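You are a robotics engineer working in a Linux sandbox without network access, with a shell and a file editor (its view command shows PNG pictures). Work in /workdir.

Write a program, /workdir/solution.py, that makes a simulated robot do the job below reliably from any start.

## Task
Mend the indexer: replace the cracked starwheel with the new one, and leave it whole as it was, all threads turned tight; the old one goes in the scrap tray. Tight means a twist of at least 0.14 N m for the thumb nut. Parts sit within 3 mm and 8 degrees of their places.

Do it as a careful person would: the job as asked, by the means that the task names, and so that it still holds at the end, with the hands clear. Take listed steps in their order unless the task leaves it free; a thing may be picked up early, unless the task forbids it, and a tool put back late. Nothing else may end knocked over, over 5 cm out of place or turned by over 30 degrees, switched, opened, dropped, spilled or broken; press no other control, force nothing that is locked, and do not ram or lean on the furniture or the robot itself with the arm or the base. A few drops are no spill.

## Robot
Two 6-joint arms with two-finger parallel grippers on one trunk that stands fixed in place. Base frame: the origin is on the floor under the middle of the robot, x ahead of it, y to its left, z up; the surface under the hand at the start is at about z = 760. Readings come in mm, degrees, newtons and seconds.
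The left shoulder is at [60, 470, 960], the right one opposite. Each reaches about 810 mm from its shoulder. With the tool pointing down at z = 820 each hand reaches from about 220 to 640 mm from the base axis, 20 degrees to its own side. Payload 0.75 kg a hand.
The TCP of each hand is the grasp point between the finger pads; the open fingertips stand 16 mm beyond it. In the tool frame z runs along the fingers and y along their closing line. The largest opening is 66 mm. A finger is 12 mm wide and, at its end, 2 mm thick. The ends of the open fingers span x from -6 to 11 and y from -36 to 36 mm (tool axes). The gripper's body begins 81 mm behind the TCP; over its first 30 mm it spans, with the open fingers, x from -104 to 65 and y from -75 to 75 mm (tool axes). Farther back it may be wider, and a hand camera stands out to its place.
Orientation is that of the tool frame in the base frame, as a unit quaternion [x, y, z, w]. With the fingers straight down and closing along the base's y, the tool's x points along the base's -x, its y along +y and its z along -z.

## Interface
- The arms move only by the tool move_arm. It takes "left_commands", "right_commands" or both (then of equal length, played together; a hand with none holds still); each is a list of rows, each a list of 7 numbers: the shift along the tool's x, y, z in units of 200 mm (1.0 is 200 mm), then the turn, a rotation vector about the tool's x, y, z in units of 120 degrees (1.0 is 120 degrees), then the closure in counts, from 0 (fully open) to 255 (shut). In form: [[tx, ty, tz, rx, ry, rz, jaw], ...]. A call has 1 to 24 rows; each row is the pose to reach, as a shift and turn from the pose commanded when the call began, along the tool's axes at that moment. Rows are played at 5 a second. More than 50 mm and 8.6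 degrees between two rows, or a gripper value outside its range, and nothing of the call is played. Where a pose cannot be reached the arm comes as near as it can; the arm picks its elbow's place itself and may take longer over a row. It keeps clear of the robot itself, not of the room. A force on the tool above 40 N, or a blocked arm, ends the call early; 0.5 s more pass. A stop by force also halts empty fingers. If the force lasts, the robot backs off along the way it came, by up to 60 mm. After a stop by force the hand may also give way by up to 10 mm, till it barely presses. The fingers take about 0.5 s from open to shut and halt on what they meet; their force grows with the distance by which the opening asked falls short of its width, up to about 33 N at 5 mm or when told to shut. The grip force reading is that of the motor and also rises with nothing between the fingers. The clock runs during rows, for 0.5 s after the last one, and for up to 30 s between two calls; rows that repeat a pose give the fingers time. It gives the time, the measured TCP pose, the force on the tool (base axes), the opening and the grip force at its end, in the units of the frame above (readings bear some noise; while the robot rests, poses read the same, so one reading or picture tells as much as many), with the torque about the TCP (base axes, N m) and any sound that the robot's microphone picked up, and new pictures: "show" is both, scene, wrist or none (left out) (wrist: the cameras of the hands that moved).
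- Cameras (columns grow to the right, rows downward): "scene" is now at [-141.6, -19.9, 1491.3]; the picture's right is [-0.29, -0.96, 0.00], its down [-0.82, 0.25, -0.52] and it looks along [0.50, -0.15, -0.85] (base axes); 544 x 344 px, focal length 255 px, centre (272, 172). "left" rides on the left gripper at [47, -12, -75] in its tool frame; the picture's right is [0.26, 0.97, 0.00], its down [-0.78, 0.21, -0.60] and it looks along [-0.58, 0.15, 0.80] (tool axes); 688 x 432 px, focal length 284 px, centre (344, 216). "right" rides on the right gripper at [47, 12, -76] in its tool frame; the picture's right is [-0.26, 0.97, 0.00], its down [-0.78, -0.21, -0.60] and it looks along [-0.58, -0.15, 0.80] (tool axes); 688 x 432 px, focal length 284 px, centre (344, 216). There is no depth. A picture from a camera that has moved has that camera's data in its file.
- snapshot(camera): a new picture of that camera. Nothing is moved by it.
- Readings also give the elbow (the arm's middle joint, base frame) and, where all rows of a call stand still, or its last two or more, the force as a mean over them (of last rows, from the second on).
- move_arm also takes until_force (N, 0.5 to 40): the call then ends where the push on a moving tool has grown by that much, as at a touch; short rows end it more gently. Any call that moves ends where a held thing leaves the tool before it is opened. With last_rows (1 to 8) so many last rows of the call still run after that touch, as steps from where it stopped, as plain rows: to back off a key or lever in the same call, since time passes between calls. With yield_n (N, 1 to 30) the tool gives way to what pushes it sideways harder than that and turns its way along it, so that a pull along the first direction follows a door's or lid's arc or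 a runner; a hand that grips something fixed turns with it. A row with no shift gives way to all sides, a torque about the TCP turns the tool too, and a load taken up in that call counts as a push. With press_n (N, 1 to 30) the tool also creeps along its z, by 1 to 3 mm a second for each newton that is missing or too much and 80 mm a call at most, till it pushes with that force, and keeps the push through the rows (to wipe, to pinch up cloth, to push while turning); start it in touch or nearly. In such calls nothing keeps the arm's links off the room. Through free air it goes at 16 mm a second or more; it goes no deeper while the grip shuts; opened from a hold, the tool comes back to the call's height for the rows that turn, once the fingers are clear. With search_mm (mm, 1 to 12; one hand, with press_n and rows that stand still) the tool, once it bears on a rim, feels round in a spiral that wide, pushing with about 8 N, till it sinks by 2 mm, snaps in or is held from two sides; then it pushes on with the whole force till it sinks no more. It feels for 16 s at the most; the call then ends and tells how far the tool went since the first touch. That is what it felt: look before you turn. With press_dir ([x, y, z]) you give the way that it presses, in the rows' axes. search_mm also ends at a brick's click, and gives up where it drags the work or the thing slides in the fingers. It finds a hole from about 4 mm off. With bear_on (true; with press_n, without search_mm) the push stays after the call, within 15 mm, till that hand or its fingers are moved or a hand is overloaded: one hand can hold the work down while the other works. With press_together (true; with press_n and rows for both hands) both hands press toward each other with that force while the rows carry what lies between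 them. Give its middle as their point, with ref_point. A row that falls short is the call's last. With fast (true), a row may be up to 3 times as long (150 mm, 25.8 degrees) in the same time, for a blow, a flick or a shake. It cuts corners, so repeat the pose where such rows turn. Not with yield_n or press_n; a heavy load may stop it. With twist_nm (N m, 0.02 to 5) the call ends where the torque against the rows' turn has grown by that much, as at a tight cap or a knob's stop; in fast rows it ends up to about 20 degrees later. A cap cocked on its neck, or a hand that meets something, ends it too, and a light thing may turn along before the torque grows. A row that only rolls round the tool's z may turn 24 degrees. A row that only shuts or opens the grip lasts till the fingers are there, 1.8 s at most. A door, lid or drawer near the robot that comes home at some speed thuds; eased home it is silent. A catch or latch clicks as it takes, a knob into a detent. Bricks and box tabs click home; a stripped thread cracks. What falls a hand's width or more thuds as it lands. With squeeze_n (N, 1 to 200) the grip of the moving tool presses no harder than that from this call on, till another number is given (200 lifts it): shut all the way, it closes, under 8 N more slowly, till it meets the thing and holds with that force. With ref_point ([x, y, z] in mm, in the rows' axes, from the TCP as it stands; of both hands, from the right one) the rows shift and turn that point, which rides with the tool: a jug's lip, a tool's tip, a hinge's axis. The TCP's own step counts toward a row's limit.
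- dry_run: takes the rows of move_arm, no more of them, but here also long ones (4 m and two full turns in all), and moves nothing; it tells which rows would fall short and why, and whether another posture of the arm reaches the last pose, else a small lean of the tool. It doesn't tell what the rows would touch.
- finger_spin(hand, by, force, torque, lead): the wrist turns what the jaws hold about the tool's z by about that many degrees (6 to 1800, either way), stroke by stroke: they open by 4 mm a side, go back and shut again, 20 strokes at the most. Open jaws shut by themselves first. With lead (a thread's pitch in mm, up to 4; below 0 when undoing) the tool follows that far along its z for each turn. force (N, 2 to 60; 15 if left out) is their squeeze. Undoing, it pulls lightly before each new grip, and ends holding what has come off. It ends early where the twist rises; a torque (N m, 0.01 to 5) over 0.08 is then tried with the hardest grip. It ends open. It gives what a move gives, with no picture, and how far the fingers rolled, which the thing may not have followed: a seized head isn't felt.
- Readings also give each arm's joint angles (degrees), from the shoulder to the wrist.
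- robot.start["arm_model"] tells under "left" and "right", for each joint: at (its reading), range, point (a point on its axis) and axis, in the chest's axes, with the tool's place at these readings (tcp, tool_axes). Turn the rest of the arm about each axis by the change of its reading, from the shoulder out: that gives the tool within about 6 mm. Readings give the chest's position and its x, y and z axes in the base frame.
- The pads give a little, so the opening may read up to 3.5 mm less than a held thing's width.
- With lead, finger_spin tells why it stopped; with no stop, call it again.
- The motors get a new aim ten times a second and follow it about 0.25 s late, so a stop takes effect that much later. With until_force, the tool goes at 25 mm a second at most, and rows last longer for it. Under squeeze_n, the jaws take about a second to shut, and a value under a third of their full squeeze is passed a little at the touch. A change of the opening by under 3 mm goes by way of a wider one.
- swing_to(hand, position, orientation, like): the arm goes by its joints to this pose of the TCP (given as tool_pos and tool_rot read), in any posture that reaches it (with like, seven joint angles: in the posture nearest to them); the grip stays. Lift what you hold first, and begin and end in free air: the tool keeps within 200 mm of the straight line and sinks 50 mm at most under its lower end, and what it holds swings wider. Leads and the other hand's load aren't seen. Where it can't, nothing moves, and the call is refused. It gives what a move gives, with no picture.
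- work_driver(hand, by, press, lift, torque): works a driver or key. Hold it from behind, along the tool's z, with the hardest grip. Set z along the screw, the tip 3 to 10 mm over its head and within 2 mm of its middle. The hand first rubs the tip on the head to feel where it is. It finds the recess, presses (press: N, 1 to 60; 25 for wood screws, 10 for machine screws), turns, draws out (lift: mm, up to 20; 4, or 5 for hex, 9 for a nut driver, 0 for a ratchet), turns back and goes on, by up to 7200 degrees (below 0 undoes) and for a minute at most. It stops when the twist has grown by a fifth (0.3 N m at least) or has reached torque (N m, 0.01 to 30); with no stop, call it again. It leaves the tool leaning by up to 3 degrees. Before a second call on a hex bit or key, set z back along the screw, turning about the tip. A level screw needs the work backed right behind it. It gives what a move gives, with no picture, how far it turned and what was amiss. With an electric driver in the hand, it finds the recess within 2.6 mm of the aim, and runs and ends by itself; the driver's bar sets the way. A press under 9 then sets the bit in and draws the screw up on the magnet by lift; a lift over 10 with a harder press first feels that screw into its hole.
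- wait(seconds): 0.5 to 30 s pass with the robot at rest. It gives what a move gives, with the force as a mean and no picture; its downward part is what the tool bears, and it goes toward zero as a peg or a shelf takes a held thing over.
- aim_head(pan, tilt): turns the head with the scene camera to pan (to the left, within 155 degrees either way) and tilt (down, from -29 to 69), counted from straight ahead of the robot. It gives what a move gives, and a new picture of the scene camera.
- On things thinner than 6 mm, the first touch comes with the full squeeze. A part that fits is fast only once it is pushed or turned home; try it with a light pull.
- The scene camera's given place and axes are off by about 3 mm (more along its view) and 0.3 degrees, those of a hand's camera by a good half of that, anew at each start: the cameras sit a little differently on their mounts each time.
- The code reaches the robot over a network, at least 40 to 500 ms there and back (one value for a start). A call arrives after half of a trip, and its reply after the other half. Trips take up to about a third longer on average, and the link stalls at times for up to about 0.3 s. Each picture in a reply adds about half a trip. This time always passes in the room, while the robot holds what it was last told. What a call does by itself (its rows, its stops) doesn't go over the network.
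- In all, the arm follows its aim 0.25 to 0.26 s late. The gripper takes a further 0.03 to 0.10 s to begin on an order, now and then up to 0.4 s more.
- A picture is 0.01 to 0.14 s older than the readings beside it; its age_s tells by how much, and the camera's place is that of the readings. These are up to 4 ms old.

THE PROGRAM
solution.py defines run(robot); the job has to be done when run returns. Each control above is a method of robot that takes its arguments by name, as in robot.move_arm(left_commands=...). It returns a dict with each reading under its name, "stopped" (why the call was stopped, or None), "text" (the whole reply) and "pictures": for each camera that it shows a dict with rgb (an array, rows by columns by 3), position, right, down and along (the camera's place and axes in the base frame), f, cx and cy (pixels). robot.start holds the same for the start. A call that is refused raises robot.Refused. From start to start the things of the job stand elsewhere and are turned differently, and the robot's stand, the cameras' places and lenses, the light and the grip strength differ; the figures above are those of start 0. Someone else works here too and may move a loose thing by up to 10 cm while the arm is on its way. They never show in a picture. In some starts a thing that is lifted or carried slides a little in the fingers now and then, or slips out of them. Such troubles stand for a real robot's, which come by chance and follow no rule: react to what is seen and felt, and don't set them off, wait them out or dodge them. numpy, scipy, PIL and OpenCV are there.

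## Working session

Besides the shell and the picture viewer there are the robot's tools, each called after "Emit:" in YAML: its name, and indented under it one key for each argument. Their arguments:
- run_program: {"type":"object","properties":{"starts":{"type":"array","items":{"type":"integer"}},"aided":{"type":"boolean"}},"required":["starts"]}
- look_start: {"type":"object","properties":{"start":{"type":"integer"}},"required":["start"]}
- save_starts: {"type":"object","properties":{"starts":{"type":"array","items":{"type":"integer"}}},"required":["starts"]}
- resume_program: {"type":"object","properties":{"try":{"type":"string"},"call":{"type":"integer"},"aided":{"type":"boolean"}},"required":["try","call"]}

Start 0 reads:
time: 0.0
left_tool_pos: [332.3, 117.9, 999.8]
left_tool_rot: [0.003, 1.0, 0.009, -0.008]
left_contact_force: [0.0, 0.5, 0.2]
left_wrist_torque: [0.0, -0.02, 0.02]
left_grip_width: 66.0
left_gripper_force: 0.1
left_joint angles: [52.2, 18.4, 0.0, 76.7, 0.1, 86.3, 51.9]
left_elbow: [153.0, 351.2, 1226.0]
right_tool_pos: [326.5, -134.9, 1000.6]
right_tool_rot: [-0.002, 1.0, -0.008, -0.006]
right_contact_force: [-0.3, 0.4, 0.3]
right_wrist_torque: [0.03, -0.03, -0.01]
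right_grip_width: 66.0
right_gripper_force: 0.0
right_joint angles: [51.5, 14.8, 0.0, 81.8, 0.1, 84.6, 51.2]
right_elbow: [143.0, -364.8, 1235.0]
chest position: [-0.1, 0.0, 959.9]
chest axes: [[1.0, -0.0002, 0.0], [0.0002, 1.0, 0.0], [0.0, 0.0, 1.0]]
head pan, tilt: [-16.9, 58.5]
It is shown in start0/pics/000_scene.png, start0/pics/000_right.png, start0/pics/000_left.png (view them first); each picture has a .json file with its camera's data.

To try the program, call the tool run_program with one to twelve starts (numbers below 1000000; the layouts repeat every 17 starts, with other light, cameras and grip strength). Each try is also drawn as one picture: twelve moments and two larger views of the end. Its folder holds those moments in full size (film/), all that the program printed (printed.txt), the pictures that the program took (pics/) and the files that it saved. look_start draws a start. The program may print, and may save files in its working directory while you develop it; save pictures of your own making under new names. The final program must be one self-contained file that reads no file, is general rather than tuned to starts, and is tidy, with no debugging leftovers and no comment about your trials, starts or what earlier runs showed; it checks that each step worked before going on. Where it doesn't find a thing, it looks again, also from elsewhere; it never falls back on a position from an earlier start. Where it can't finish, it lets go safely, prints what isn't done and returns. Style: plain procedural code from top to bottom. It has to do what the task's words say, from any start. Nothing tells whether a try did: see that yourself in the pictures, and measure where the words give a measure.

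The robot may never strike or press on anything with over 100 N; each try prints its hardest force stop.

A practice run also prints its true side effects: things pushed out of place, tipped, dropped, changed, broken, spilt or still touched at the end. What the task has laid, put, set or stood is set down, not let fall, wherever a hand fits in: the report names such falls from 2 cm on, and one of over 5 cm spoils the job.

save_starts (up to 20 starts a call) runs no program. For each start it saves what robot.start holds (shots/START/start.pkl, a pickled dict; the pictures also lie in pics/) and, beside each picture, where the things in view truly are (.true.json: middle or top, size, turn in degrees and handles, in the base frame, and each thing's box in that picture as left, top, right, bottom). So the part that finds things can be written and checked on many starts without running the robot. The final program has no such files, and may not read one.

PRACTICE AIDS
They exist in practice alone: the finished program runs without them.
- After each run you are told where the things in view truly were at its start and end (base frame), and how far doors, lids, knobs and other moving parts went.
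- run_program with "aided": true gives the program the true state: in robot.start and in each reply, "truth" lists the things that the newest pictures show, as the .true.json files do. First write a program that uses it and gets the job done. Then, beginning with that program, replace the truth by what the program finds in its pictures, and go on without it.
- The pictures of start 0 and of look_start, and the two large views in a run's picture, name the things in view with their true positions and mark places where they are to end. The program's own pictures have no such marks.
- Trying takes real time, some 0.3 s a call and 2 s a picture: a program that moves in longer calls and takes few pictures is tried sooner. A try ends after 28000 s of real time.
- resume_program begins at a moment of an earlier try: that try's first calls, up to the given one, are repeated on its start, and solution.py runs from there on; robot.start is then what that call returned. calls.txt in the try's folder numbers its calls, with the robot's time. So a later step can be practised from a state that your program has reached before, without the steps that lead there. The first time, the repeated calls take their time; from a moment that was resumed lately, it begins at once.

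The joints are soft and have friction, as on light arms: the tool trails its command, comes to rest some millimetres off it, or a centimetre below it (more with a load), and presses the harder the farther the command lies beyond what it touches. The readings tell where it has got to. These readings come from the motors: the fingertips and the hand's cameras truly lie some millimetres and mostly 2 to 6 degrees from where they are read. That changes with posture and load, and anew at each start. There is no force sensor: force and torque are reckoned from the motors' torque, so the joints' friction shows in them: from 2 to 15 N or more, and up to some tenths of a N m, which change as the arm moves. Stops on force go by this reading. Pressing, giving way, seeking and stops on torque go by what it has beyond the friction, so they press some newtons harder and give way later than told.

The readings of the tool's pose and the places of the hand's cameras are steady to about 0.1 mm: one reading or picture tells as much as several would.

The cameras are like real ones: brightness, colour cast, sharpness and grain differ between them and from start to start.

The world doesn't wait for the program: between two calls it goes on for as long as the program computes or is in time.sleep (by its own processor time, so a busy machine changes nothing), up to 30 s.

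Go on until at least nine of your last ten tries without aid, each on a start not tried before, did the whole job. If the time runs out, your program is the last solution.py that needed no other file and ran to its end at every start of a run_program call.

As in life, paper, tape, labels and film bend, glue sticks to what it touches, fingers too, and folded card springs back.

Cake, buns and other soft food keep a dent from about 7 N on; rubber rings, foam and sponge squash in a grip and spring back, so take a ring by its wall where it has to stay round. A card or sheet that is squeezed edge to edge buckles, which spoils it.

```bash
cd /workdir; ls -laR . | head -50; for f in start0/pics/*.json; do echo $f; cat $f; echo; done; nproc; free -g; python3 -V
```

```text
.:
total 16
drwxr-xr-x  4 agent agent 4096 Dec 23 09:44 .
drwxr-xr-x 22 root  root  4096 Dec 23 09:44 ..
drwxr-xr-x  2 agent agent 4096 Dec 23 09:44 pics
drwxr-xr-x  3 agent agent 4096 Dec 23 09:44 start0

./pics:
total 8
drwxr-xr-x 2 agent agent 4096 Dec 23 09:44 .
drwxr-xr-x 4 agent agent 4096 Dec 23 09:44 ..

./start0:
total 12
drwxr-xr-x 3 agent agent 4096 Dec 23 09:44 .
drwxr-xr-x 4 agent agent 4096 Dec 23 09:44 ..
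drwxr-xr-x 2 agent agent 4096 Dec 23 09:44 pics

./start0/pics:
total 1132
drwxr-xr-x 2 agent agent   4096 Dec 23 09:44 .
drwxr-xr-x 3 agent agent   4096 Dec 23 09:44 ..
-rw-r--r-- 1 agent agent    196 Jan  1  1970 000_left.json
-rw-r--r-- 1 agent agent 408167 Jan  1  1970 000_left.png
-rw-r--r-- 1 agent agent    199 Jan  1  1970 000_right.json
-rw-r--r-- 1 agent agent 454774 Jan  1  1970 000_right.png
-rw-r--r-- 1 agent agent    198 Jan  1  1970 000_scene.json
-rw-r--r-- 1 agent agent 267855 Jan  1  1970 000_scene.png
start0/pics/000_left.json
{"position": [286.7, 104.4, 1075.1], "right": [-0.2509, 0.9678, 0.0215], "down": [0.7864, 0.1908, 0.5876], "along": [0.5646, 0.1644, -0.8089], "f": 283.6, "cx": 344.0, "cy": 216.0, "age_s": 0.026}
start0/pics/000_right.json
{"position": [280.2, -121.4, 1076.1], "right": [0.2523, 0.9675, -0.0176], "down": [0.7847, -0.1939, 0.5888], "along": [0.5662, -0.1623, -0.8081], "f": 283.6, "cx": 344.0, "cy": 216.0, "age_s": 0.033}
start0/pics/000_scene.json
{"position": [-141.6, -19.9, 1491.3], "right": [-0.2916, -0.9565, 0.0], "down": [-0.8154, 0.2486, -0.5229], "along": [0.5002, -0.1525, -0.8524], "f": 254.8, "cx": 272.0, "cy": 172.0, "age_s": 0.042}
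2
               total        used        free      shared  buff/cache   available
Mem:               3           0           3           0           0           3
Swap:              0           0           0
Python 3.13.15
```

View /workdir/start0/pics/000_scene.png

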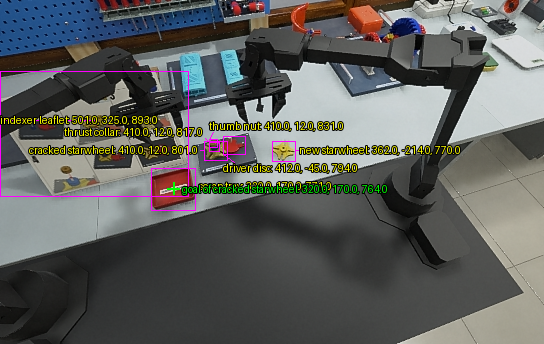

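View /workdir/start0/pics/000_right.png

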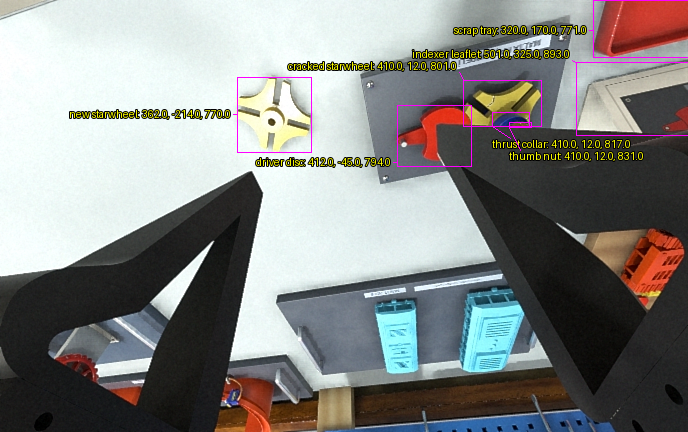

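View /workdir/start0/pics/000_left.png

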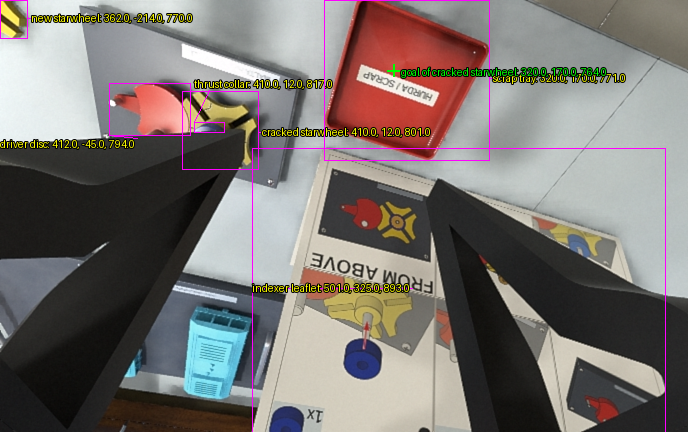

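Emit:
save_starts:
  starts: [0,1,2,3,4,5,6,7,8,9,10,11,12,13,14,15,16]

```text
shots/0: start.pkl, pics/000_scene.true.json, pics/000_right.true.json, pics/000_left.true.json
shots/1: start.pkl, pics/000_scene.true.json, pics/000_right.true.json, pics/000_left.true.json
shots/2: start.pkl, pics/000_scene.true.json, pics/000_right.true.json, pics/000_left.true.json
shots/3: start.pkl, pics/000_scene.true.json, pics/000_right.true.json, pics/000_left.true.json
shots/4: start.pkl, pics/000_scene.true.json, pics/000_right.true.json, pics/000_left.true.json
shots/5: start.pkl, pics/000_scene.true.json, pics/000_right.true.json, pics/000_left.true.json
shots/6: start.pkl, pics/000_scene.true.json, pics/000_right.true.json, pics/000_left.true.json
shots/7: start.pkl, pics/000_scene.true.json, pics/000_right.true.json, pics/000_left.true.json
shots/8: start.pkl, pics/000_scene.true.json, pics/000_right.true.json, pics/000_left.true.json
shots/9: start.pkl, pics/000_scene.true.json, pics/000_right.true.json, pics/000_left.true.json
shots/10: start.pkl, pics/000_scene.true.json, pics/000_right.true.json, pics/000_left.true.json
shots/11: start.pkl, pics/000_scene.true.json, pics/000_right.true.json, pics/000_left.true.json
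shots/12: start.pkl, pics/000_scene.true.json, pics/000_right.true.json, pics/000_left.true.json
shots/13: start.pkl, pics/000_scene.true.json, pics/000_right.true.json, pics/000_left.true.json
shots/14: start.pkl, pics/000_scene.true.json, pics/000_right.true.json, pics/000_left.true.json
shots/15: start.pkl, pics/000_scene.true.json, pics/000_right.true.json, pics/000_left.true.json
shots/16: start.pkl, pics/000_scene.true.json, pics/000_right.true.json, pics/000_left.true.json
```

```bash
cd /workdir; ls shots/0 shots/0/pics; cat shots/0/pics/000_scene.true.json; echo; python3 -c "
import pickle
d=pickle.load(open('shots/0/start.pkl','rb'))
for k,v in d.items():
    if k!='pictures': print(k, repr(v))
print({k:{a:(b.shape if hasattr(b,'shape') else b) for a,b in v.items()} for k,v in d['pictures'].items()})
"; pip list 2>/dev/null
```

```text
shots/0:
pics
start.pkl

shots/0/pics:
000_left.json
000_left.png
000_left.true.json
000_right.json
000_right.png
000_right.true.json
000_scene.json
000_scene.png
000_scene.true.json
{"time_s": 0.0, "things": [{"name": "new starwheel", "centre": [362.0, -214.0, 770.0], "size": [69.0, 69.0, 20.0], "yaw": 16.0, "tilt": 0, "foot_top_z": [760.0, 780.0], "box": [272, 141, 295, 161]}, {"name": "thrust collar", "centre": [410.0, 12.0, 817.0], "size": [30.0, 30.0, 12.0], "yaw": -90.0, "tilt": 0, "foot_top_z": [811.0, 823.0], "box": [209, 142, 219, 151]}, {"name": "thumb nut", "centre": [410.0, 12.0, 831.0], "size": [25.0, 25.0, 14.0], "yaw": -90.0, "tilt": 0, "foot_top_z": [824.0, 838.0], "box": [209, 139, 217, 147]}, {"name": "cracked starwheel", "centre": [410.0, 12.0, 801.0], "size": [69.0, 69.0, 20.0], "yaw": -90.0, "tilt": 0, "foot_top_z": [791.0, 811.0], "box": [204, 141, 227, 160]}, {"name": "scrap tray", "top": [320.0, 170.0, 764.0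], "size": [116.0, 106.0], "yaw": -90.0}, {"name": "driver disc", "centre": [412.0, -45.0, 794.0], "moves": "turns", "axis": [0.0, 0.0, 1.0], "pivot": [410.0, -44.0, 791.0], "now": 0.0, "shut_open": [0.0, 360.0], "box": [223, 136, 245, 154]}, {"name": "scrap tray", "centre": [320.0, 170.0, 771.0], "size": [125.0, 115.0, 22.0], "yaw": -90.0, "tilt": 0, "foot_top_z": [760.0, 782.0], "box": [151, 168, 195, 210]}, {"name": "indexer leaflet", "centre": [501.0, 325.0, 893.0], "size": [420.0, 193.0, 265.0], "yaw": -90.0, "tilt": 0, "foot_top_z": [760.0, 1025.0], "box": [0, 71, 188, 196]}]}
stopped None
text 'time: 0.0\nleft_tool_pos: [332.3, 117.9, 999.8]\nleft_tool_rot: [0.003, 1.0, 0.009, -0.008]\nleft_contact_force: [0.0, 0.5, 0.2]\nleft_wrist_torque: [0.0, -0.02, 0.02]\nleft_grip_width: 66.0\nleft_gripper_force: 0.1\nleft_joint angles: [52.2, 18.4, 0.0, 76.7, 0.1, 86.3, 51.9]\nleft_elbow: [153.0, 351.2, 1226.0]\nright_tool_pos: [326.5, -134.9, 1000.6]\nright_tool_rot: [-0.002, 1.0, -0.008, -0.006]\nright_contact_force: [-0.3, 0.4, 0.3]\nright_wrist_torque: [0.03, -0.03, -0.01]\nright_grip_width: 66.0\nright_gripper_force: 0.0\nright_joint angles: [51.5, 14.8, 0.0, 81.8, 0.1, 84.6, 51.2]\nright_elbow: [143.0, -364.8, 1235.0]\nchest position: [-0.1, 0.0, 959.9]\nchest axes: [[1.0, -0.0002, 0.0], [0.0002, 1.0, 0.0], [0.0, 0.0, 1.0]]\nhead pan, tilt: [-16.9, 58.5]'
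time 0.0
left_tool_pos [332.3, 117.9, 999.8]
left_tool_rot [0.003, 1.0, 0.009, -0.008]
left_contact_force [0.0, 0.5, 0.2]
left_wrist_torque [0.0, -0.02, 0.02]
left_grip_width 66.0
left_gripper_force 0.1
left_joint angles [52.2, 18.4, 0.0, 76.7, 0.1, 86.3, 51.9]
left_elbow [153.0, 351.2, 1226.0]
right_tool_pos [326.5, -134.9, 1000.6]
right_tool_rot [-0.002, 1.0, -0.008, -0.006]
right_contact_force [-0.3, 0.4, 0.3]
right_wrist_torque [0.03, -0.03, -0.01]
right_grip_width 66.0
right_gripper_force 0.0
right_joint angles [51.5, 14.8, 0.0, 81.8, 0.1, 84.6, 51.2]
right_elbow [143.0, -364.8, 1235.0]
chest position [-0.1, 0.0, 959.9]
chest axes [[1.0, -0.0002, 0.0], [0.0002, 1.0, 0.0], [0.0, 0.0, 1.0]]
head pan, tilt [-16.9, 58.5]
arm_model {'left': {'at': [52.24, 18.35, 0.0, 76.74, 0.1, 86.25, 51.88], 'range': [[-175.0, 175.0], [-104.0, 70.0], [0.0, 0.0], [2.0, 178.0], [-175.0, 175.0], [-105.0, 126.0], [-175.0, 175.0]], 'point': [[60.0, 470.0, -48.1], [60.0, 470.0, 0.0], [60.0, 470.0, 0.0], [152.5, 350.6, 266.0], [274.4, 193.2, 248.2], [335.4, 114.4, 239.4], [333.8, 116.2, 134.7]], 'axis': [[0.0, 0.0, -1.0], [0.7906, 0.6124, 0.0], [0.0, 0.0, 0.0], [0.7906, 0.6124, 0.0], [-0.61, 0.7875, 0.0887], [0.7905, 0.6125, -0.0018], [0.0158, -0.0174, 0.9997]], 'slides': [False, False, False, False, False, False, False], 'tcp': [332.4, 117.9, 39.7], 'tool_axes': [[-0.9999, 0.0053, 0.0151], [0.0055, 0.9998, 0.0173], [-0.015, 0.0174, -0.9997]]}, 'right': {'at': [51.5, 14.79, 0.0, 81.81, 0.07, 84.57, 51.24], 'range': [[-175.0, 175.0], [-104.0, 70.0], [0.0, 0.0], [2.0, 178.0], [-175.0, 175.0], [-105.0, 126.0], [-175.0, 175.0]], 'point': [[60.0, -470.0, -48.0], [60.0, -470.0, 0.0], [60.0, -470.0, 0.0], [143.5, -365.0, 274.9], [267.2, -209.5, 251.8], [329.1, -131.8, 240.3], [327.6, -133.4, 135.6]],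 'axis': [[0.0, 0.0, 1.0], [-0.7826, 0.6226, 0.0], [0.0, 0.0, 0.0], [-0.7826, 0.6226, 0.0], [0.6184, 0.7774, -0.115], [-0.7825, 0.6227, 0.0013], [-0.0138, -0.0153, -0.9998]], 'slides': [False, False, False, False, False, False, False], 'tcp': [326.4, -134.8, 40.6], 'tool_axes': [[-0.9999, -0.0034, 0.0131], [-0.0036, 0.9999, -0.0153], [-0.013, -0.0153, -0.9998]]}}
{'scene': {'position': (3,), 'right': (3,), 'down': (3,), 'along': (3,), 'f': 254.8, 'cx': 272.0, 'cy': 172.0, 'age_s': 0.042, 'rgb': (344, 544, 3)}, 'right': {'position': (3,), 'right': (3,), 'down': (3,), 'along': (3,), 'f': 283.6, 'cx': 344.0, 'cy': 216.0, 'age_s': 0.033, 'rgb': (432, 688, 3)}, 'left': {'position': (3,), 'right': (3,), 'down': (3,), 'along': (3,), 'f': 283.6, 'cx': 344.0, 'cy': 216.0, 'age_s': 0.026, 'rgb': (432, 688, 3)}}
```

```bash
cd /workdir; python3 -c "
import json,pickle
for s in range(17):
    d=pickle.load(open(f'shots/{s}/start.pkl','rb'))
    print('---',s,d['left_tool_pos'],d['right_tool_pos'],d['head pan, tilt'],d['chest position'], d['pictures']['scene']['f'], d['pictures']['left']['f'])
    t=json.load(open(f'shots/{s}/pics/000_scene.true.json'))
    for x in t['things']:
        print('   ',x['name'],x.get('centre',x.get('top')),x.get('size'),x.get('yaw'),x.get('pivot',''),x.get('now',''))
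"
python3 -c "
from PIL import Image
W=Image.new('RGB',(544*3,344*3))
for s in range(9):
    W.paste(Image.open(f'/workdir/shots/{s}/pics/000_scene.png'),((s%3)*544,(s//3)*344))
W.save('/workdir/pics/m0.png')
W=Image.new('RGB',(544*3,344*3))
for s in range(9,17):
    W.paste(Image.open(f'/workdir/shots/{s}/pics/000_scene.png'),(((s-9)%3)*544,((s-9)//3)*344))
W.save('/workdir/pics/m1.png')
"
```

```text
--- 0 [332.3, 117.9, 999.8] [326.5, -134.9, 1000.6] [-16.9, 58.5] [-0.1, 0.0, 959.9] 254.8 283.6
    new starwheel [362.0, -214.0, 770.0] [69.0, 69.0, 20.0] 16.0  
    thrust collar [410.0, 12.0, 817.0] [30.0, 30.0, 12.0] -90.0  
    thumb nut [410.0, 12.0, 831.0] [25.0, 25.0, 14.0] -90.0  
    cracked starwheel [410.0, 12.0, 801.0] [69.0, 69.0, 20.0] -90.0  
    scrap tray [320.0, 170.0, 764.0] [116.0, 106.0] -90.0  
    driver disc [412.0, -45.0, 794.0] None None [410.0, -44.0, 791.0] 0.0
    scrap tray [320.0, 170.0, 771.0] [125.0, 115.0, 22.0] -90.0  
    indexer leaflet [501.0, 325.0, 893.0] [420.0, 193.0, 265.0] -90.0  
--- 1 [337.9, 102.4, 1024.3] [333.6, -252.7, 1107.2] [3.1, 48.9] [-0.1, -0.1, 959.9] 282.9 283.6
    new starwheel [378.0, -336.0, 770.0] [69.0, 69.0, 20.0] -124.0  
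    thrust collar [410.0, -38.0, 817.0] [30.0, 30.0, 12.0] -90.0  
    thumb nut [410.0, -38.0, 831.0] [25.0, 25.0, 14.0] -90.0  
    cracked starwheel [410.0, -38.0, 801.0] [69.0, 69.0, 20.0] -90.0  
    scrap tray [320.0, 120.0, 764.0] [116.0, 106.0] -90.0  
    scrap tray [320.0, 120.0, 771.0] [125.0, 115.0, 22.0] -90.0  
    indexer leaflet [494.0, 272.0, 893.0] [420.0, 193.0, 265.0] -89.0  
    driver disc [412.0, -95.0, 794.0] None None [410.0, -94.0, 791.0] 0.0
--- 2 [321.7, 148.0, 1032.7] [331.8, -117.0, 999.7] [-4.1, 59.8] [0.1, -0.1, 959.9] 237.9 283.6
    new starwheel [397.0, -158.0, 770.0] [69.0, 69.0, 20.0] -174.0  
    thrust collar [410.0, 12.0, 817.0] [30.0, 30.0, 12.0] -90.0  
    thumb nut [410.0, 12.0, 831.0] [25.0, 25.0, 14.0] -90.0  
    cracked starwheel [410.0, 12.0, 801.0] [69.0, 69.0, 20.0] -90.0  
    scrap tray [320.0, 170.0, 764.0] [116.0, 106.0] -90.0  
    driver disc [412.0, -45.0, 794.0] None None [410.0, -44.0, 791.0] 0.0
    scrap tray [320.0, 170.0, 771.0] [125.0, 115.0, 22.0] -90.0  
    indexer leaflet [493.0, 330.0, 893.0] [420.0, 193.0, 265.0] -90.0  
--- 3 [338.7, 98.5, 999.0] [437.9, -313.7, 1030.8] [-14.2, 47.2] [-0.2, 0.3, 959.9] 279.5 283.6
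    new starwheel [324.0, -274.0, 770.0] [69.0, 69.0, 20.0] -46.0  
    thrust collar [410.0, -38.0, 817.0] [30.0, 30.0, 12.0] -90.0  
    thumb nut [410.0, -38.0, 831.0] [25.0, 25.0, 14.0] -90.0  
    cracked starwheel [410.0, -38.0, 801.0] [69.0, 69.0, 20.0] -90.0  
    scrap tray [320.0, 120.0, 764.0] [116.0, 106.0] -90.0  
    scrap tray [320.0, 120.0, 771.0] [125.0, 115.0, 22.0] -90.0  
    indexer leaflet [495.0, 266.0, 893.0] [420.0, 193.0, 265.0] -91.0  
    driver disc [412.0, -95.0, 794.0] None None [410.0, -94.0, 791.0] 0.0
--- 4 [341.8, 87.7, 999.4] [290.2, -202.3, 1113.1] [-26.4, 63.8] [-0.0, -0.2, 960.1] 218.8 283.6
    new starwheel [480.0, -241.0, 770.0] [69.0, 69.0, 20.0] -161.0  
    thrust collar [460.0, -38.0, 817.0] [30.0, 30.0, 12.0] -90.0  
    thumb nut [460.0, -38.0, 831.0] [25.0, 25.0, 14.0] -90.0  
    cracked starwheel [460.0, -38.0, 801.0] [69.0, 69.0, 20.0] -90.0  
    scrap tray [370.0, 120.0, 764.0] [116.0, 106.0] -90.0  
    scrap tray [370.0, 120.0, 771.0] [125.0, 115.0, 22.0] -90.0  
    driver disc [462.0, -95.0, 794.0] None None [460.0, -94.0, 791.0] 0.0
    indexer leaflet [545.0, 297.0, 893.0] [420.0, 193.0, 265.0] -91.0  
--- 5 [300.8, 187.2, 1090.2] [273.1, -93.4, 1054.3] [-0.1, 61.3] [-0.1, -0.1, 960.0] 269.9 283.6
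    new starwheel [332.0, -176.0, 770.0] [69.0, 69.0, 20.0] 133.0  
    thrust collar [410.0, 62.0, 817.0] [30.0, 30.0, 12.0] -90.0  
    thumb nut [410.0, 62.0, 831.0] [25.0, 25.0, 14.0] -90.0  
    cracked starwheel [410.0, 62.0, 801.0] [69.0, 69.0, 20.0] -90.0  
    scrap tray [320.0, 220.0, 764.0] [116.0, 106.0] -90.0  
    driver disc [412.0, 5.0, 794.0] None None [410.0, 6.0, 791.0] 0.0
    scrap tray [320.0, 220.0, 771.0] [125.0, 115.0, 22.0] -90.0  
    indexer leaflet [499.0, 359.0, 893.0] [420.0, 193.0, 265.0] -90.0  
--- 6 [358.9, 213.9, 1056.7] [346.0, -64.6, 998.8] [27.7, 54.7] [-0.0, 0.1, 960.0] 204.0 283.6
    new starwheel [438.0, -118.0, 770.0] [69.0, 69.0, 20.0] -16.0  
    thrust collar [410.0, 112.0, 817.0] [30.0, 30.0, 12.0] -90.0  
    thumb nut [410.0, 112.0, 831.0] [25.0, 25.0, 14.0] -90.0  
    cracked starwheel [410.0, 112.0, 801.0] [69.0, 69.0, 20.0] -90.0  
    scrap tray [320.0, 270.0, 764.0] [116.0, 106.0] -90.0  
    driver disc [412.0, 55.0, 794.0] None None [410.0, 56.0, 791.0] 0.0
    scrap tray [320.0, 270.0, 771.0] [125.0, 115.0, 22.0] -90.0  
    indexer leaflet [497.0, 426.0, 893.0] [420.0, 193.0, 265.0] -89.0  
--- 7 [345.6, 73.4, 999.2] [306.4, -176.7, 1104.6] [-2.7, 50.8] [0.2, -0.0, 959.9] 208.6 283.6
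    new starwheel [409.0, -275.0, 770.0] [69.0, 69.0, 20.0] -67.0  
    thrust collar [410.0, -38.0, 817.0] [30.0, 30.0, 12.0] -90.0  
    thumb nut [410.0, -38.0, 831.0] [25.0, 25.0, 14.0] -90.0  
    cracked starwheel [410.0, -38.0, 801.0] [69.0, 69.0, 20.0] -90.0  
    scrap tray [320.0, 120.0, 764.0] [116.0, 106.0] -90.0  
    scrap tray [320.0, 120.0, 771.0] [125.0, 115.0, 22.0] -90.0  
    driver disc [412.0, -95.0, 794.0] None None [410.0, -94.0, 791.0] 0.0
    indexer leaflet [501.0, 275.0, 893.0] [420.0, 193.0, 265.0] -90.0  
    model carrier [671.0, 302.0, 805.0] [250.0, 115.0, 52.0] -91.0  
--- 8 [345.6, 71.4, 999.3] [376.4, -234.7, 1034.1] [8.6, 53.6] [0.0, 0.1, 959.9] 225.5 283.6
    new starwheel [422.0, -256.0, 770.0] [69.0, 69.0, 20.0] 113.0  
    thrust collar [460.0, -38.0, 817.0] [30.0, 30.0, 12.0] -90.0  
    thumb nut [460.0, -38.0, 831.0] [25.0, 25.0, 14.0] -90.0  
    cracked starwheel [460.0, -38.0, 801.0] [69.0, 69.0, 20.0] -90.0  
    scrap tray [370.0, 120.0, 764.0] [116.0, 106.0] -90.0  
    scrap tray [370.0, 120.0, 771.0] [125.0, 115.0, 22.0] -90.0  
    driver disc [462.0, -95.0, 794.0] None None [460.0, -94.0, 791.0] 0.0
    indexer leaflet [545.0, 270.0, 893.0] [420.0, 193.0, 265.0] -89.0  
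--- 9 [325.7, 138.2, 1000.3] [329.2, -127.6, 1000.2] [12.3, 50.6] [0.1, 0.0, 960.2] 238.0 283.6
    new starwheel [338.0, -243.0, 770.0] [69.0, 69.0, 20.0] -55.0  
    thrust collar [410.0, 12.0, 817.0] [30.0, 30.0, 12.0] -90.0  
    thumb nut [410.0, 12.0, 831.0] [25.0, 25.0, 14.0] -90.0  
    cracked starwheel [410.0, 12.0, 801.0] [69.0, 69.0, 20.0] -90.0  
    scrap tray [320.0, 170.0, 764.0] [116.0, 106.0] -90.0  
    scrap tray [320.0, 170.0, 771.0] [125.0, 115.0, 22.0] -90.0  
    driver disc [412.0, -45.0, 794.0] None None [410.0, -44.0, 791.0] 0.0
    indexer leaflet [501.0, 325.0, 893.0] [420.0, 193.0, 265.0] -90.0  
--- 10 [281.7, 68.5, 1079.4] [297.0, -193.0, 1100.8] [9.1, 51.8] [-0.1, 0.1, 960.0] 223.7 283.6
    new starwheel [496.0, -281.0, 770.0] [69.0, 69.0, 20.0] 157.0  
    thrust collar [460.0, -38.0, 817.0] [30.0, 30.0, 12.0] -90.0  
    thumb nut [460.0, -38.0, 831.0] [25.0, 25.0, 14.0] -90.0  
    cracked starwheel [460.0, -38.0, 801.0] [69.0, 69.0, 20.0] -90.0  
    scrap tray [370.0, 120.0, 764.0] [116.0, 106.0] -90.0  
    scrap tray [370.0, 120.0, 771.0] [125.0, 115.0, 22.0] -90.0  
    driver disc [462.0, -95.0, 794.0] None None [460.0, -94.0, 791.0] 0.0
    indexer leaflet [546.0, 288.0, 893.0] [420.0, 193.0, 265.0] -89.0  
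--- 11 [336.8, 107.0, 999.5] [314.3, -162.5, 1076.4] [-15.3, 58.0] [0.0, -0.1, 960.0] 259.9 283.6
    new starwheel [442.0, -265.0, 770.0] [69.0, 69.0, 20.0] -130.0  
    thrust collar [410.0, 12.0, 817.0] [30.0, 30.0, 12.0] -90.0  
    thumb nut [410.0, 12.0, 831.0] [25.0, 25.0, 14.0] -90.0  
    cracked starwheel [410.0, 12.0, 801.0] [69.0, 69.0, 20.0] -90.0  
    scrap tray [320.0, 170.0, 764.0] [116.0, 106.0] -90.0  
    scrap tray [320.0, 170.0, 771.0] [125.0, 115.0, 22.0] -90.0  
    driver disc [412.0, -45.0, 794.0] None None [410.0, -44.0, 791.0] 0.0
    indexer leaflet [498.0, 311.0, 893.0] [420.0, 193.0, 265.0] -89.0  
--- 12 [313.7, 164.4, 1039.0] [327.8, -129.3, 999.7] [20.4, 63.8] [-0.0, -0.0, 959.9] 227.6 283.6
    new starwheel [424.0, -152.0, 770.0] [69.0, 69.0, 20.0] -82.0  
    thrust collar [410.0, 12.0, 817.0] [30.0, 30.0, 12.0] -90.0  
    thumb nut [410.0, 12.0, 831.0] [25.0, 25.0, 14.0] -90.0  
    cracked starwheel [410.0, 12.0, 801.0] [69.0, 69.0, 20.0] -90.0  
    scrap tray [320.0, 170.0, 764.0] [116.0, 106.0] -90.0  
    driver disc [412.0, -45.0, 794.0] None None [410.0, -44.0, 791.0] 0.0
    scrap tray [320.0, 170.0, 771.0] [125.0, 115.0, 22.0] -90.0  
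    indexer leaflet [493.0, 321.0, 893.0] [420.0, 193.0, 265.0] -89.0  
--- 13 [330.4, 125.3, 1000.2] [354.4, -221.5, 1047.3] [-25.1, 53.4] [-0.1, 0.0, 960.0] 214.8 283.6
    new starwheel [352.0, -281.0, 770.0] [69.0, 69.0, 20.0] 118.0  
    thrust collar [410.0, 12.0, 817.0] [30.0, 30.0, 12.0] -90.0  
    thumb nut [410.0, 12.0, 831.0] [25.0, 25.0, 14.0] -90.0  
    cracked starwheel [410.0, 12.0, 801.0] [69.0, 69.0, 20.0] -90.0  
    scrap tray [320.0, 170.0, 764.0] [116.0, 106.0] -90.0  
    scrap tray [320.0, 170.0, 771.0] [125.0, 115.0, 22.0] -90.0  
    driver disc [412.0, -45.0, 794.0] None None [410.0, -44.0, 791.0] 0.0
    indexer leaflet [495.0, 327.0, 893.0] [420.0, 193.0, 265.0] -91.0  
--- 14 [261.0, 126.0, 1081.8] [318.9, -151.4, 1040.2] [22.5, 56.1] [-0.1, 0.0, 959.9] 221.9 283.6
    new starwheel [315.0, -176.0, 770.0] [69.0, 69.0, 20.0] 42.0  
    thrust collar [410.0, 12.0, 817.0] [30.0, 30.0, 12.0] -90.0  
    thumb nut [410.0, 12.0, 831.0] [25.0, 25.0, 14.0] -90.0  
    cracked starwheel [410.0, 12.0, 801.0] [69.0, 69.0, 20.0] -90.0  
    scrap tray [320.0, 170.0, 764.0] [116.0, 106.0] -90.0  
    driver disc [412.0, -45.0, 794.0] None None [410.0, -44.0, 791.0] 0.0
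    scrap tray [320.0, 170.0, 771.0] [125.0, 115.0, 22.0] -90.0  
    indexer leaflet [501.0, 325.0, 893.0] [420.0, 193.0, 265.0] -90.0  
--- 15 [347.7, 232.4, 1080.7] [339.3, -94.4, 999.4] [-10.9, 48.2] [0.0, 0.2, 960.1] 269.7 283.6
    new starwheel [480.0, -116.0, 770.0] [69.0, 69.0, 20.0] 36.0  
    thrust collar [460.0, 62.0, 817.0] [30.0, 30.0, 12.0] -90.0  
    thumb nut [460.0, 62.0, 831.0] [25.0, 25.0, 14.0] -90.0  
    cracked starwheel [460.0, 62.0, 801.0] [69.0, 69.0, 20.0] -90.0  
    scrap tray [370.0, 220.0, 764.0] [116.0, 106.0] -90.0  
    driver disc [462.0, 5.0, 794.0] None None [460.0, 6.0, 791.0] 0.0
    scrap tray [370.0, 220.0, 771.0] [125.0, 115.0, 22.0] -90.0  
    indexer leaflet [551.0, 375.0, 893.0] [420.0, 193.0, 265.0] -90.0  
--- 16 [268.5, 108.6, 1062.4] [274.0, -90.4, 1070.6] [-3.4, 54.2] [0.2, -0.1, 959.9] 282.1 283.6
    new starwheel [480.0, -173.0, 770.0] [69.0, 69.0, 20.0] -60.0  
    thrust collar [410.0, 12.0, 817.0] [30.0, 30.0, 12.0] -90.0  
    thumb nut [410.0, 12.0, 831.0] [25.0, 25.0, 14.0] -90.0  
    cracked starwheel [410.0, 12.0, 801.0] [69.0, 69.0, 20.0] -90.0  
    scrap tray [320.0, 170.0, 764.0] [116.0, 106.0] -90.0  
    scrap tray [320.0, 170.0, 771.0] [125.0, 115.0, 22.0] -90.0  
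    driver disc [412.0, -45.0, 794.0] None None [410.0, -44.0, 791.0] 0.0
    indexer leaflet [501.0, 325.0, 893.0] [420.0, 193.0, 265.0] -90.0  
```

View /workdir/pics/m0.png

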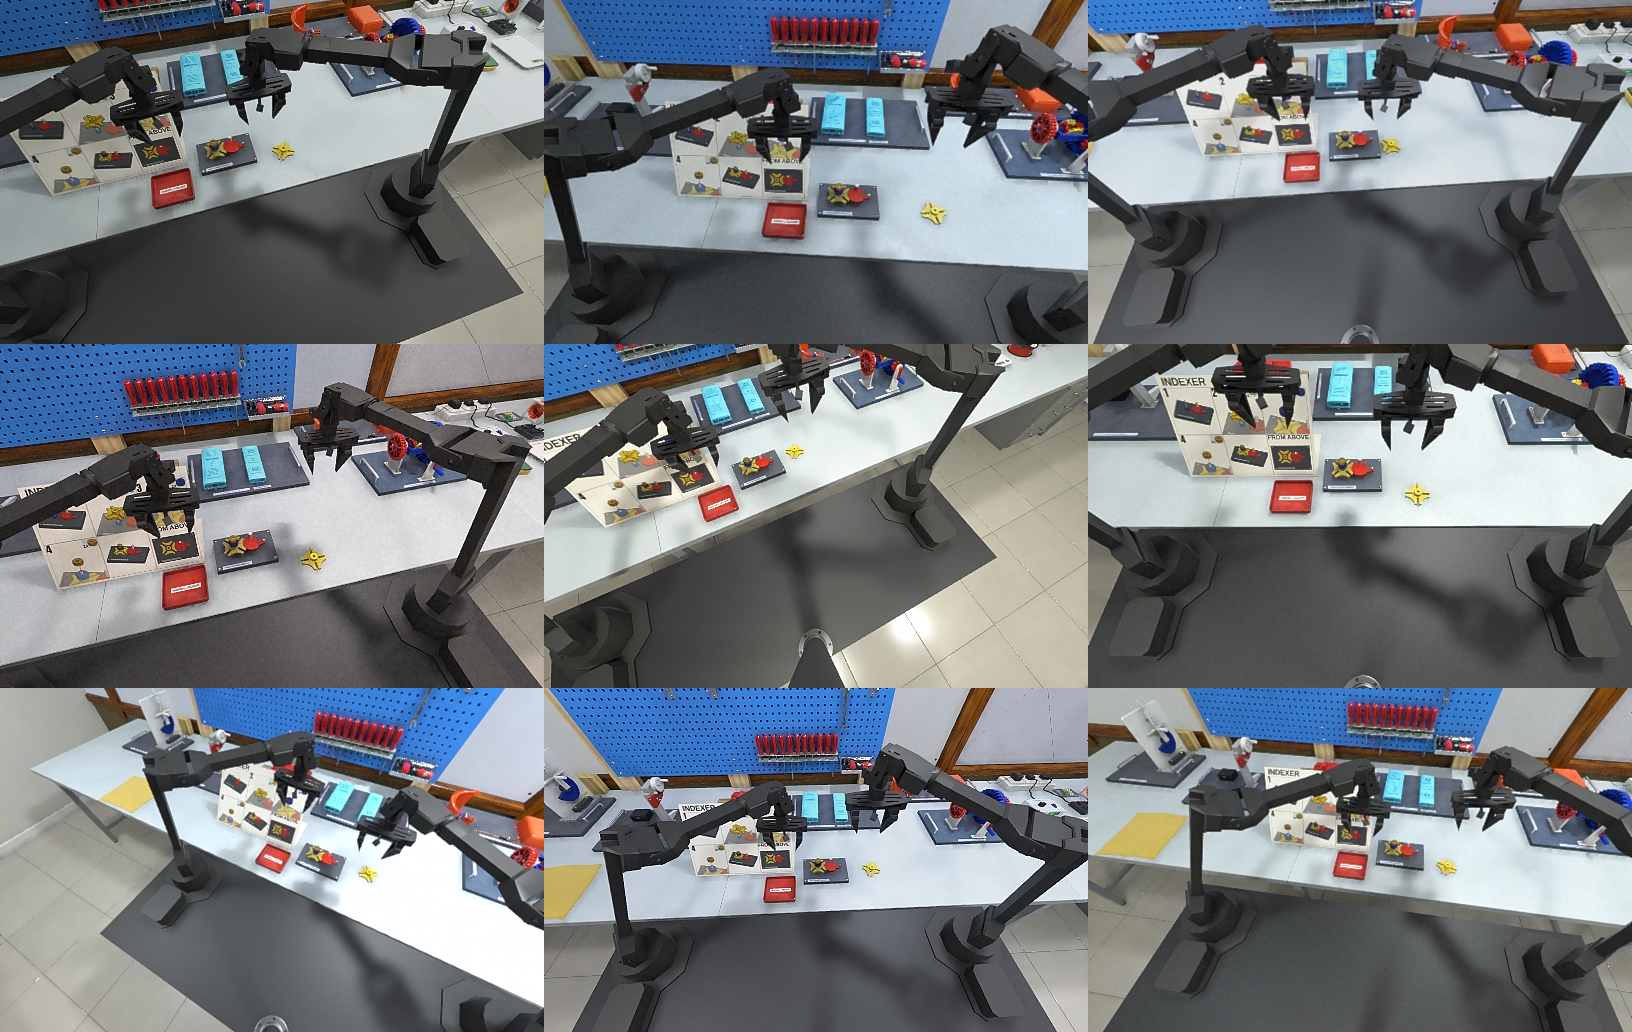

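View /workdir/pics/m1.png

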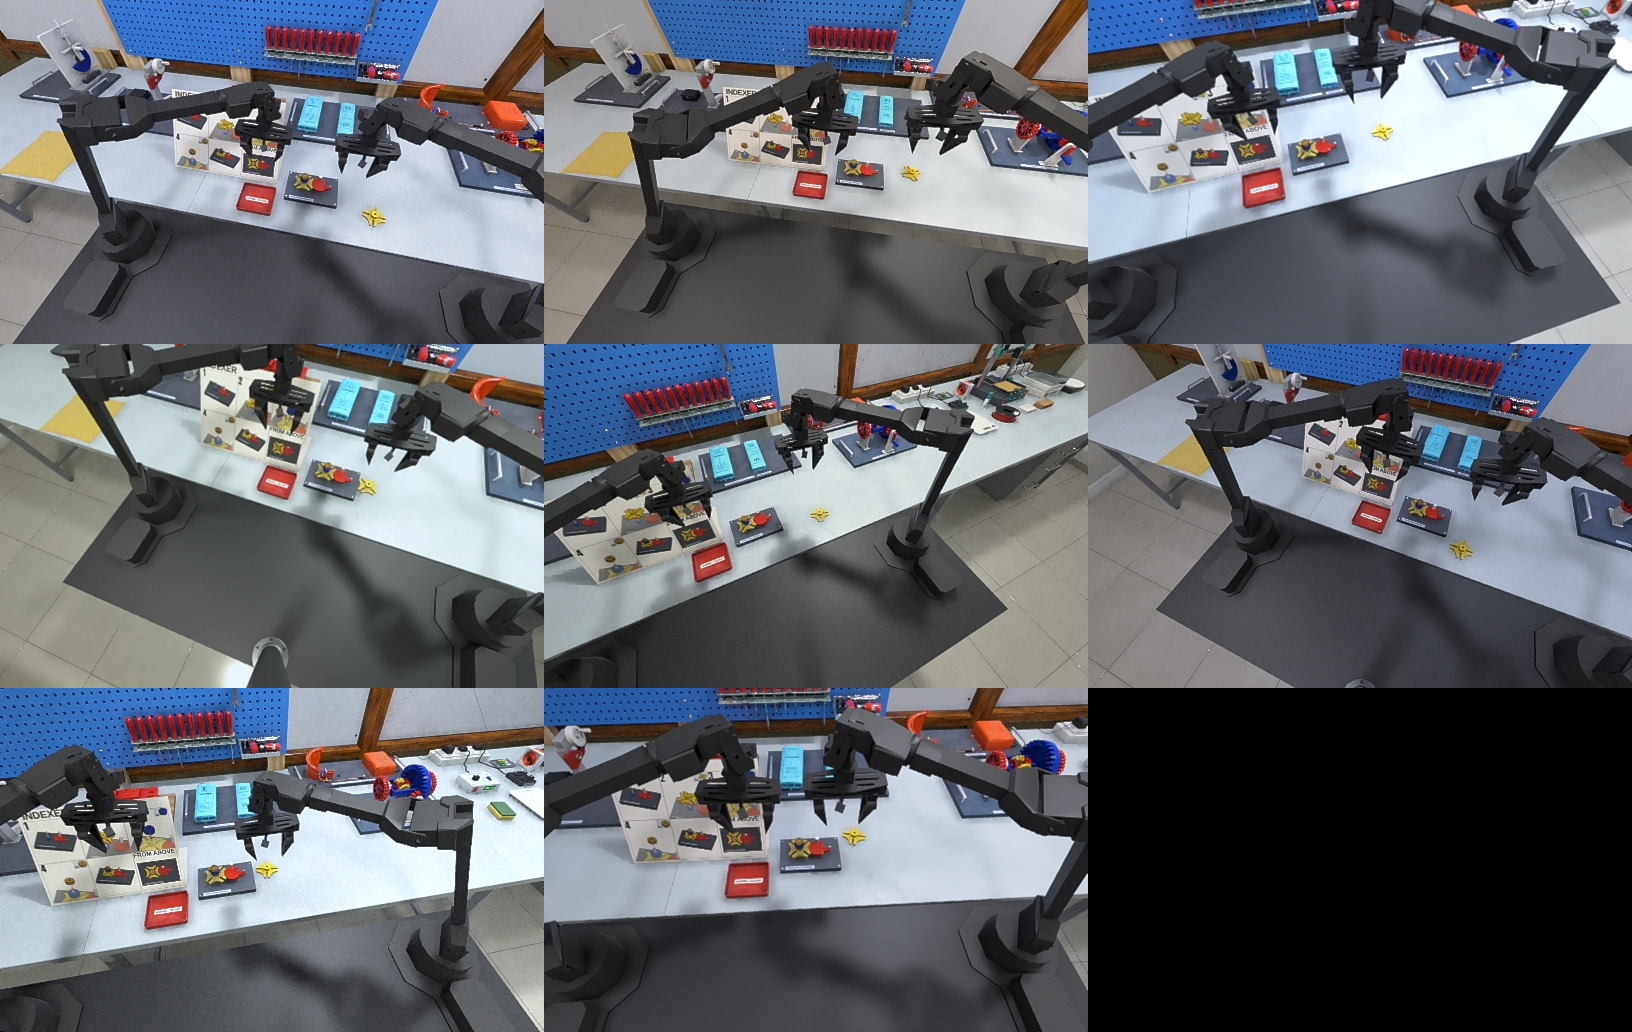

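```bash
mkdir -p /workdir/dev; cd /workdir; cat > solution.py <<'EOF'
import numpy as np, pickle
from scipy.spatial.transform import Rotation as Rot
DOWN=np.diag([-1.,1,-1])
def run(robot):
    last=[robot.start]
    log=[]
    def pose(h):
        r=last[0]
        return np.array(r[h+'_tool_pos']), Rot.from_quat(r[h+'_tool_rot']).as_matrix()
    def goto(h,p,R,jaw=0,show=None):
        p0,R0=pose(h)
        d=R0.T@(np.array(p)-p0); w=Rot.from_matrix(R0.T@R).as_rotvec(degrees=True)
        n=int(max(np.linalg.norm(d)/30,np.linalg.norm(w)/7))+1
        rows=[[*(d*(i+1)/n/200),*(w*(i+1)/n/120),jaw] for i in range(n)]
        rows.append(rows[-1])
        kw={h+'_commands':[[float(x) for x in r] for r in rows]}
        if show: kw['show']=show
        r=robot.move_arm(**kw); last[0]=r
        print('GOTO',h,np.round(p,1),'->',r[h+'_tool_pos'],r[h+'_tool_rot'],r['stopped'],r[h+'_contact_force'],r[h+'_joint angles'])
        log.append(r)
        return r
    print(robot.start.keys())
    print(robot.start.get('truth'))
    r=goto('left',[220,400,1080],DOWN)
    print(r['text']); print(r.keys())
    r=robot.aim_head(pan=22,tilt=40); log.append(r)
    print(r['text'])
    # leaflet
    Ry=lambda a: Rot.from_euler('y',a,degrees=True).as_matrix()
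    Rz=lambda a: Rot.from_euler('z',a,degrees=True).as_matrix()
    r=goto('left',[330,330,960],Ry(-30)@DOWN,show='wrist')
    r=goto('left',[370,230,930],Ry(-30)@DOWN,show='wrist')
    r=goto('left',[370,420,930],Ry(-30)@DOWN,show='wrist')
    r=goto('left',[220,400,1080],DOWN)
    r=robot.aim_head(pan=0,tilt=52); log.append(r)
    r=goto('right',[380,12,930],DOWN,show='both')
    r=goto('right',[410,12,880],DOWN,show='wrist')
    r=goto('right',[410,12,865],DOWN,show='wrist')
    r=goto('right',[350,-10,850],Ry(-20)@DOWN,show='wrist')
    r=goto('right',[350,-10,900],DOWN,show='wrist')
    r=goto('right',[362,-214,880],DOWN,show='wrist')
    r=goto('right',[362,-214,815],DOWN,show='wrist')
    r=goto('right',[362,-214,880],DOWN,jaw=255,show='wrist')
    print(r['text'])
    pickle.dump(log,open('log.pkl','wb'))
EOF
```

```text
(no output)
```

Emit:
run_program:
  starts: [0]
  aided: true

```text
start 0: the program ran to its end; ended at 27 s after 15 calls; force stops 0; side effects: none; picture: runs/002_start0/film.png
truly, at the start (base frame, mm): new starwheel middle [362.0, -214.0, 770.0], turned 16.0 degrees; thrust collar middle [410.0, 12.0, 817.0], turned -90.0 degrees; thumb nut middle [410.0, 12.0, 831.0], turned -90.0 degrees; cracked starwheel middle [410.0, 12.0, 801.0], turned -90.0 degrees; scrap tray top [320.0, 170.0, 764.0], turned -90.0 degrees; driver disc middle [412.0, -45.0, 794.0], turned to 0.0 degrees (shut 0.0, open 360.0); scrap tray middle [320.0, 170.0, 771.0], turned -90.0 degrees; indexer leaflet middle [501.0, 325.0, 893.0], turned -90.0 degrees
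truly, at the end (base frame, mm): new starwheel middle [362.0, -214.0, 770.0], turned 16.0 degrees; thrust collar middle [410.0, 12.0, 817.0], turned -90.0 degrees; thumb nut middle [410.0, 12.0, 831.0], turned -90.0 degrees; cracked starwheel middle [410.0, 12.0, 801.0], turned -90.0 degrees; scrap tray top [320.0, 170.0, 764.0], turned -90.0 degrees; driver disc middle [412.0, -45.0, 794.0], turned to 0.0 degrees (shut 0.0, open 360.0); indexer leaflet middle [501.0, 325.0, 893.0], turned -90.0 degrees; scrap tray middle [320.0, 170.0, 771.0], turned -90.0 degrees
truly, parts that move: driver disc turns from 0 (shut) to 360 (open) degrees: 0 at the start, 0 to 0 on the way, 0 at the end; brake lever turns from 0 (shut) to -35 (open) degrees: 0 at the start, 0 to 0 on the way, 0 at the end
1.0, 961.3] [0.0, 0.967, -0.002, 0.256] None [1.1, 0.2, 3.2] [39.1, -21.1, 0.0, 136.0, -26.3, 44.3, 54.7]
GOTO left [370 230 930] -> [366.4, 233.3, 924.0] [0.004, 0.967, 0.004, 0.254] None [-2.0, 5.5, -0.3] [48.8, 0.7, 0.0, 121.7, -33.4, 42.6, 70.3]
GOTO left [370 420 930] -> [372.3, 413.3, 931.4] [-0.001, 0.966, -0.004, 0.26] None [4.8, -1.9, 0.0] [14.5, -17.8, 0.0, 139.9, -13.9, 29.2, 25.0]
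GOTO left [ 220  400 1080] -> [217.8, 404.1, 1075.5] [-0.001, 1.0, 0.005, -0.002] None [0.2, 1.7, -2.8] [23.2, -35.4, 0.0, 118.5, -0.5, 97.3, 23.2]
GOTO right [380  12 930] -> [383.0, 11.5, 931.0] [0.002, 1.0, 0.0, 0.002] None [0.6, 0.2, 0.6] [56.2, 58.1, 0.0, 19.9, -0.2, 102.0, 56.3]
GOTO right [410  12 880] -> [401.6, 12.2, 889.5] [-0.002, 1.0, -0.001, 0.0] None [-1.1, -2.4, 1.7] [54.7, 63.8, 0.0, 16.5, -0.1, 99.8, 54.5]
GOTO right [410  12 865] -> [409.6, 14.0, 866.1] [0.0, 1.0, 0.002, 0.002] None [-2.5, -3.1, 1.2] [54.2, 67.1, 0.0, 14.5, 0.0, 98.2, 54.1]
GOTO right [350 -10 850] -> [348.4, -18.9, 832.2] [-0.003, 0.987, -0.018, 0.162] None [-0.7, 1.2, -3.4] [63.9, 40.3, 0.0, 75.2, -20.5, 59.6, 73.1]
GOTO right [350 -10 900] -> [347.8, -6.1, 916.8] [0.001, 1.0, 0.017, 0.01] None [-6.1, -8.8, -0.9] [58.1, 40.5, 0.0, 55.8, 0.0, 81.5, 58.1]
GOTO right [ 362 -214  880] -> [364.7, -212.1, 873.9] [-0.001, 1.0, 0.002, -0.005] None [5.5, 4.8, -2.1] [40.0, 16.9, 0.0, 104.4, 0.6, 59.1, 39.5]
GOTO right [ 362 -214  815] -> [366.0, -213.5, 825.2] [-0.001, 1.0, 0.004, 0.007] None [0.8, -0.8, 2.3] [40.0, 21.6, 0.0, 108.3, -0.1, 49.3, 39.9]
GOTO right [ 362 -214  880] -> [357.1, -219.4, 867.3] [0.003, 1.0, -0.01, -0.01] None [0.7, 0.4, -3.5] [40.2, 16.6, 0.0, 106.4, -0.2, 58.6, 40.7]
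time: 26.4
left_tool_pos: [218.2, 403.1, 1077.5]
left_tool_rot: [-0.001, 1.0, 0.003, 0.001]
left_contact_force: [0.5, 0.8, -0.6]
left_wrist_torque: [0.0, -0.06, -0.04]
left_grip_width: 66.0
left_gripper_force: 0.2
left_joint angles: [23.3, -35.5, 0.0, 118.1, -0.3, 97.4, 23.3]
left_elbow: [-55.1, 519.9, 1239.1]
right_tool_pos: [357.1, -219.4, 867.3]
right_tool_rot: [0.003, 1.0, -0.01, -0.01]
right_contact_force: [0.7, 0.4, -3.5]
right_wrist_torque: [0.03, -0.09, 0.08]
right_grip_width: 0.0
right_gripper_force: 25.6
right_joint angles: [40.2, 16.6, 0.0, 106.4, -0.2, 58.6, 40.7]
right_elbow: [169.0, -378.0, 1230.2]
right joints allow a turn about the tool's z of: [130.0, -210.0]
chest position: [-0.1, 0.0, 959.9]
chest axes: [[1.0, 0.0, 0.0], [0.0, 1.0, 0.0], [0.0, 0.0, 1.0]]
head pan, tilt: [0.0, 52.0]
```

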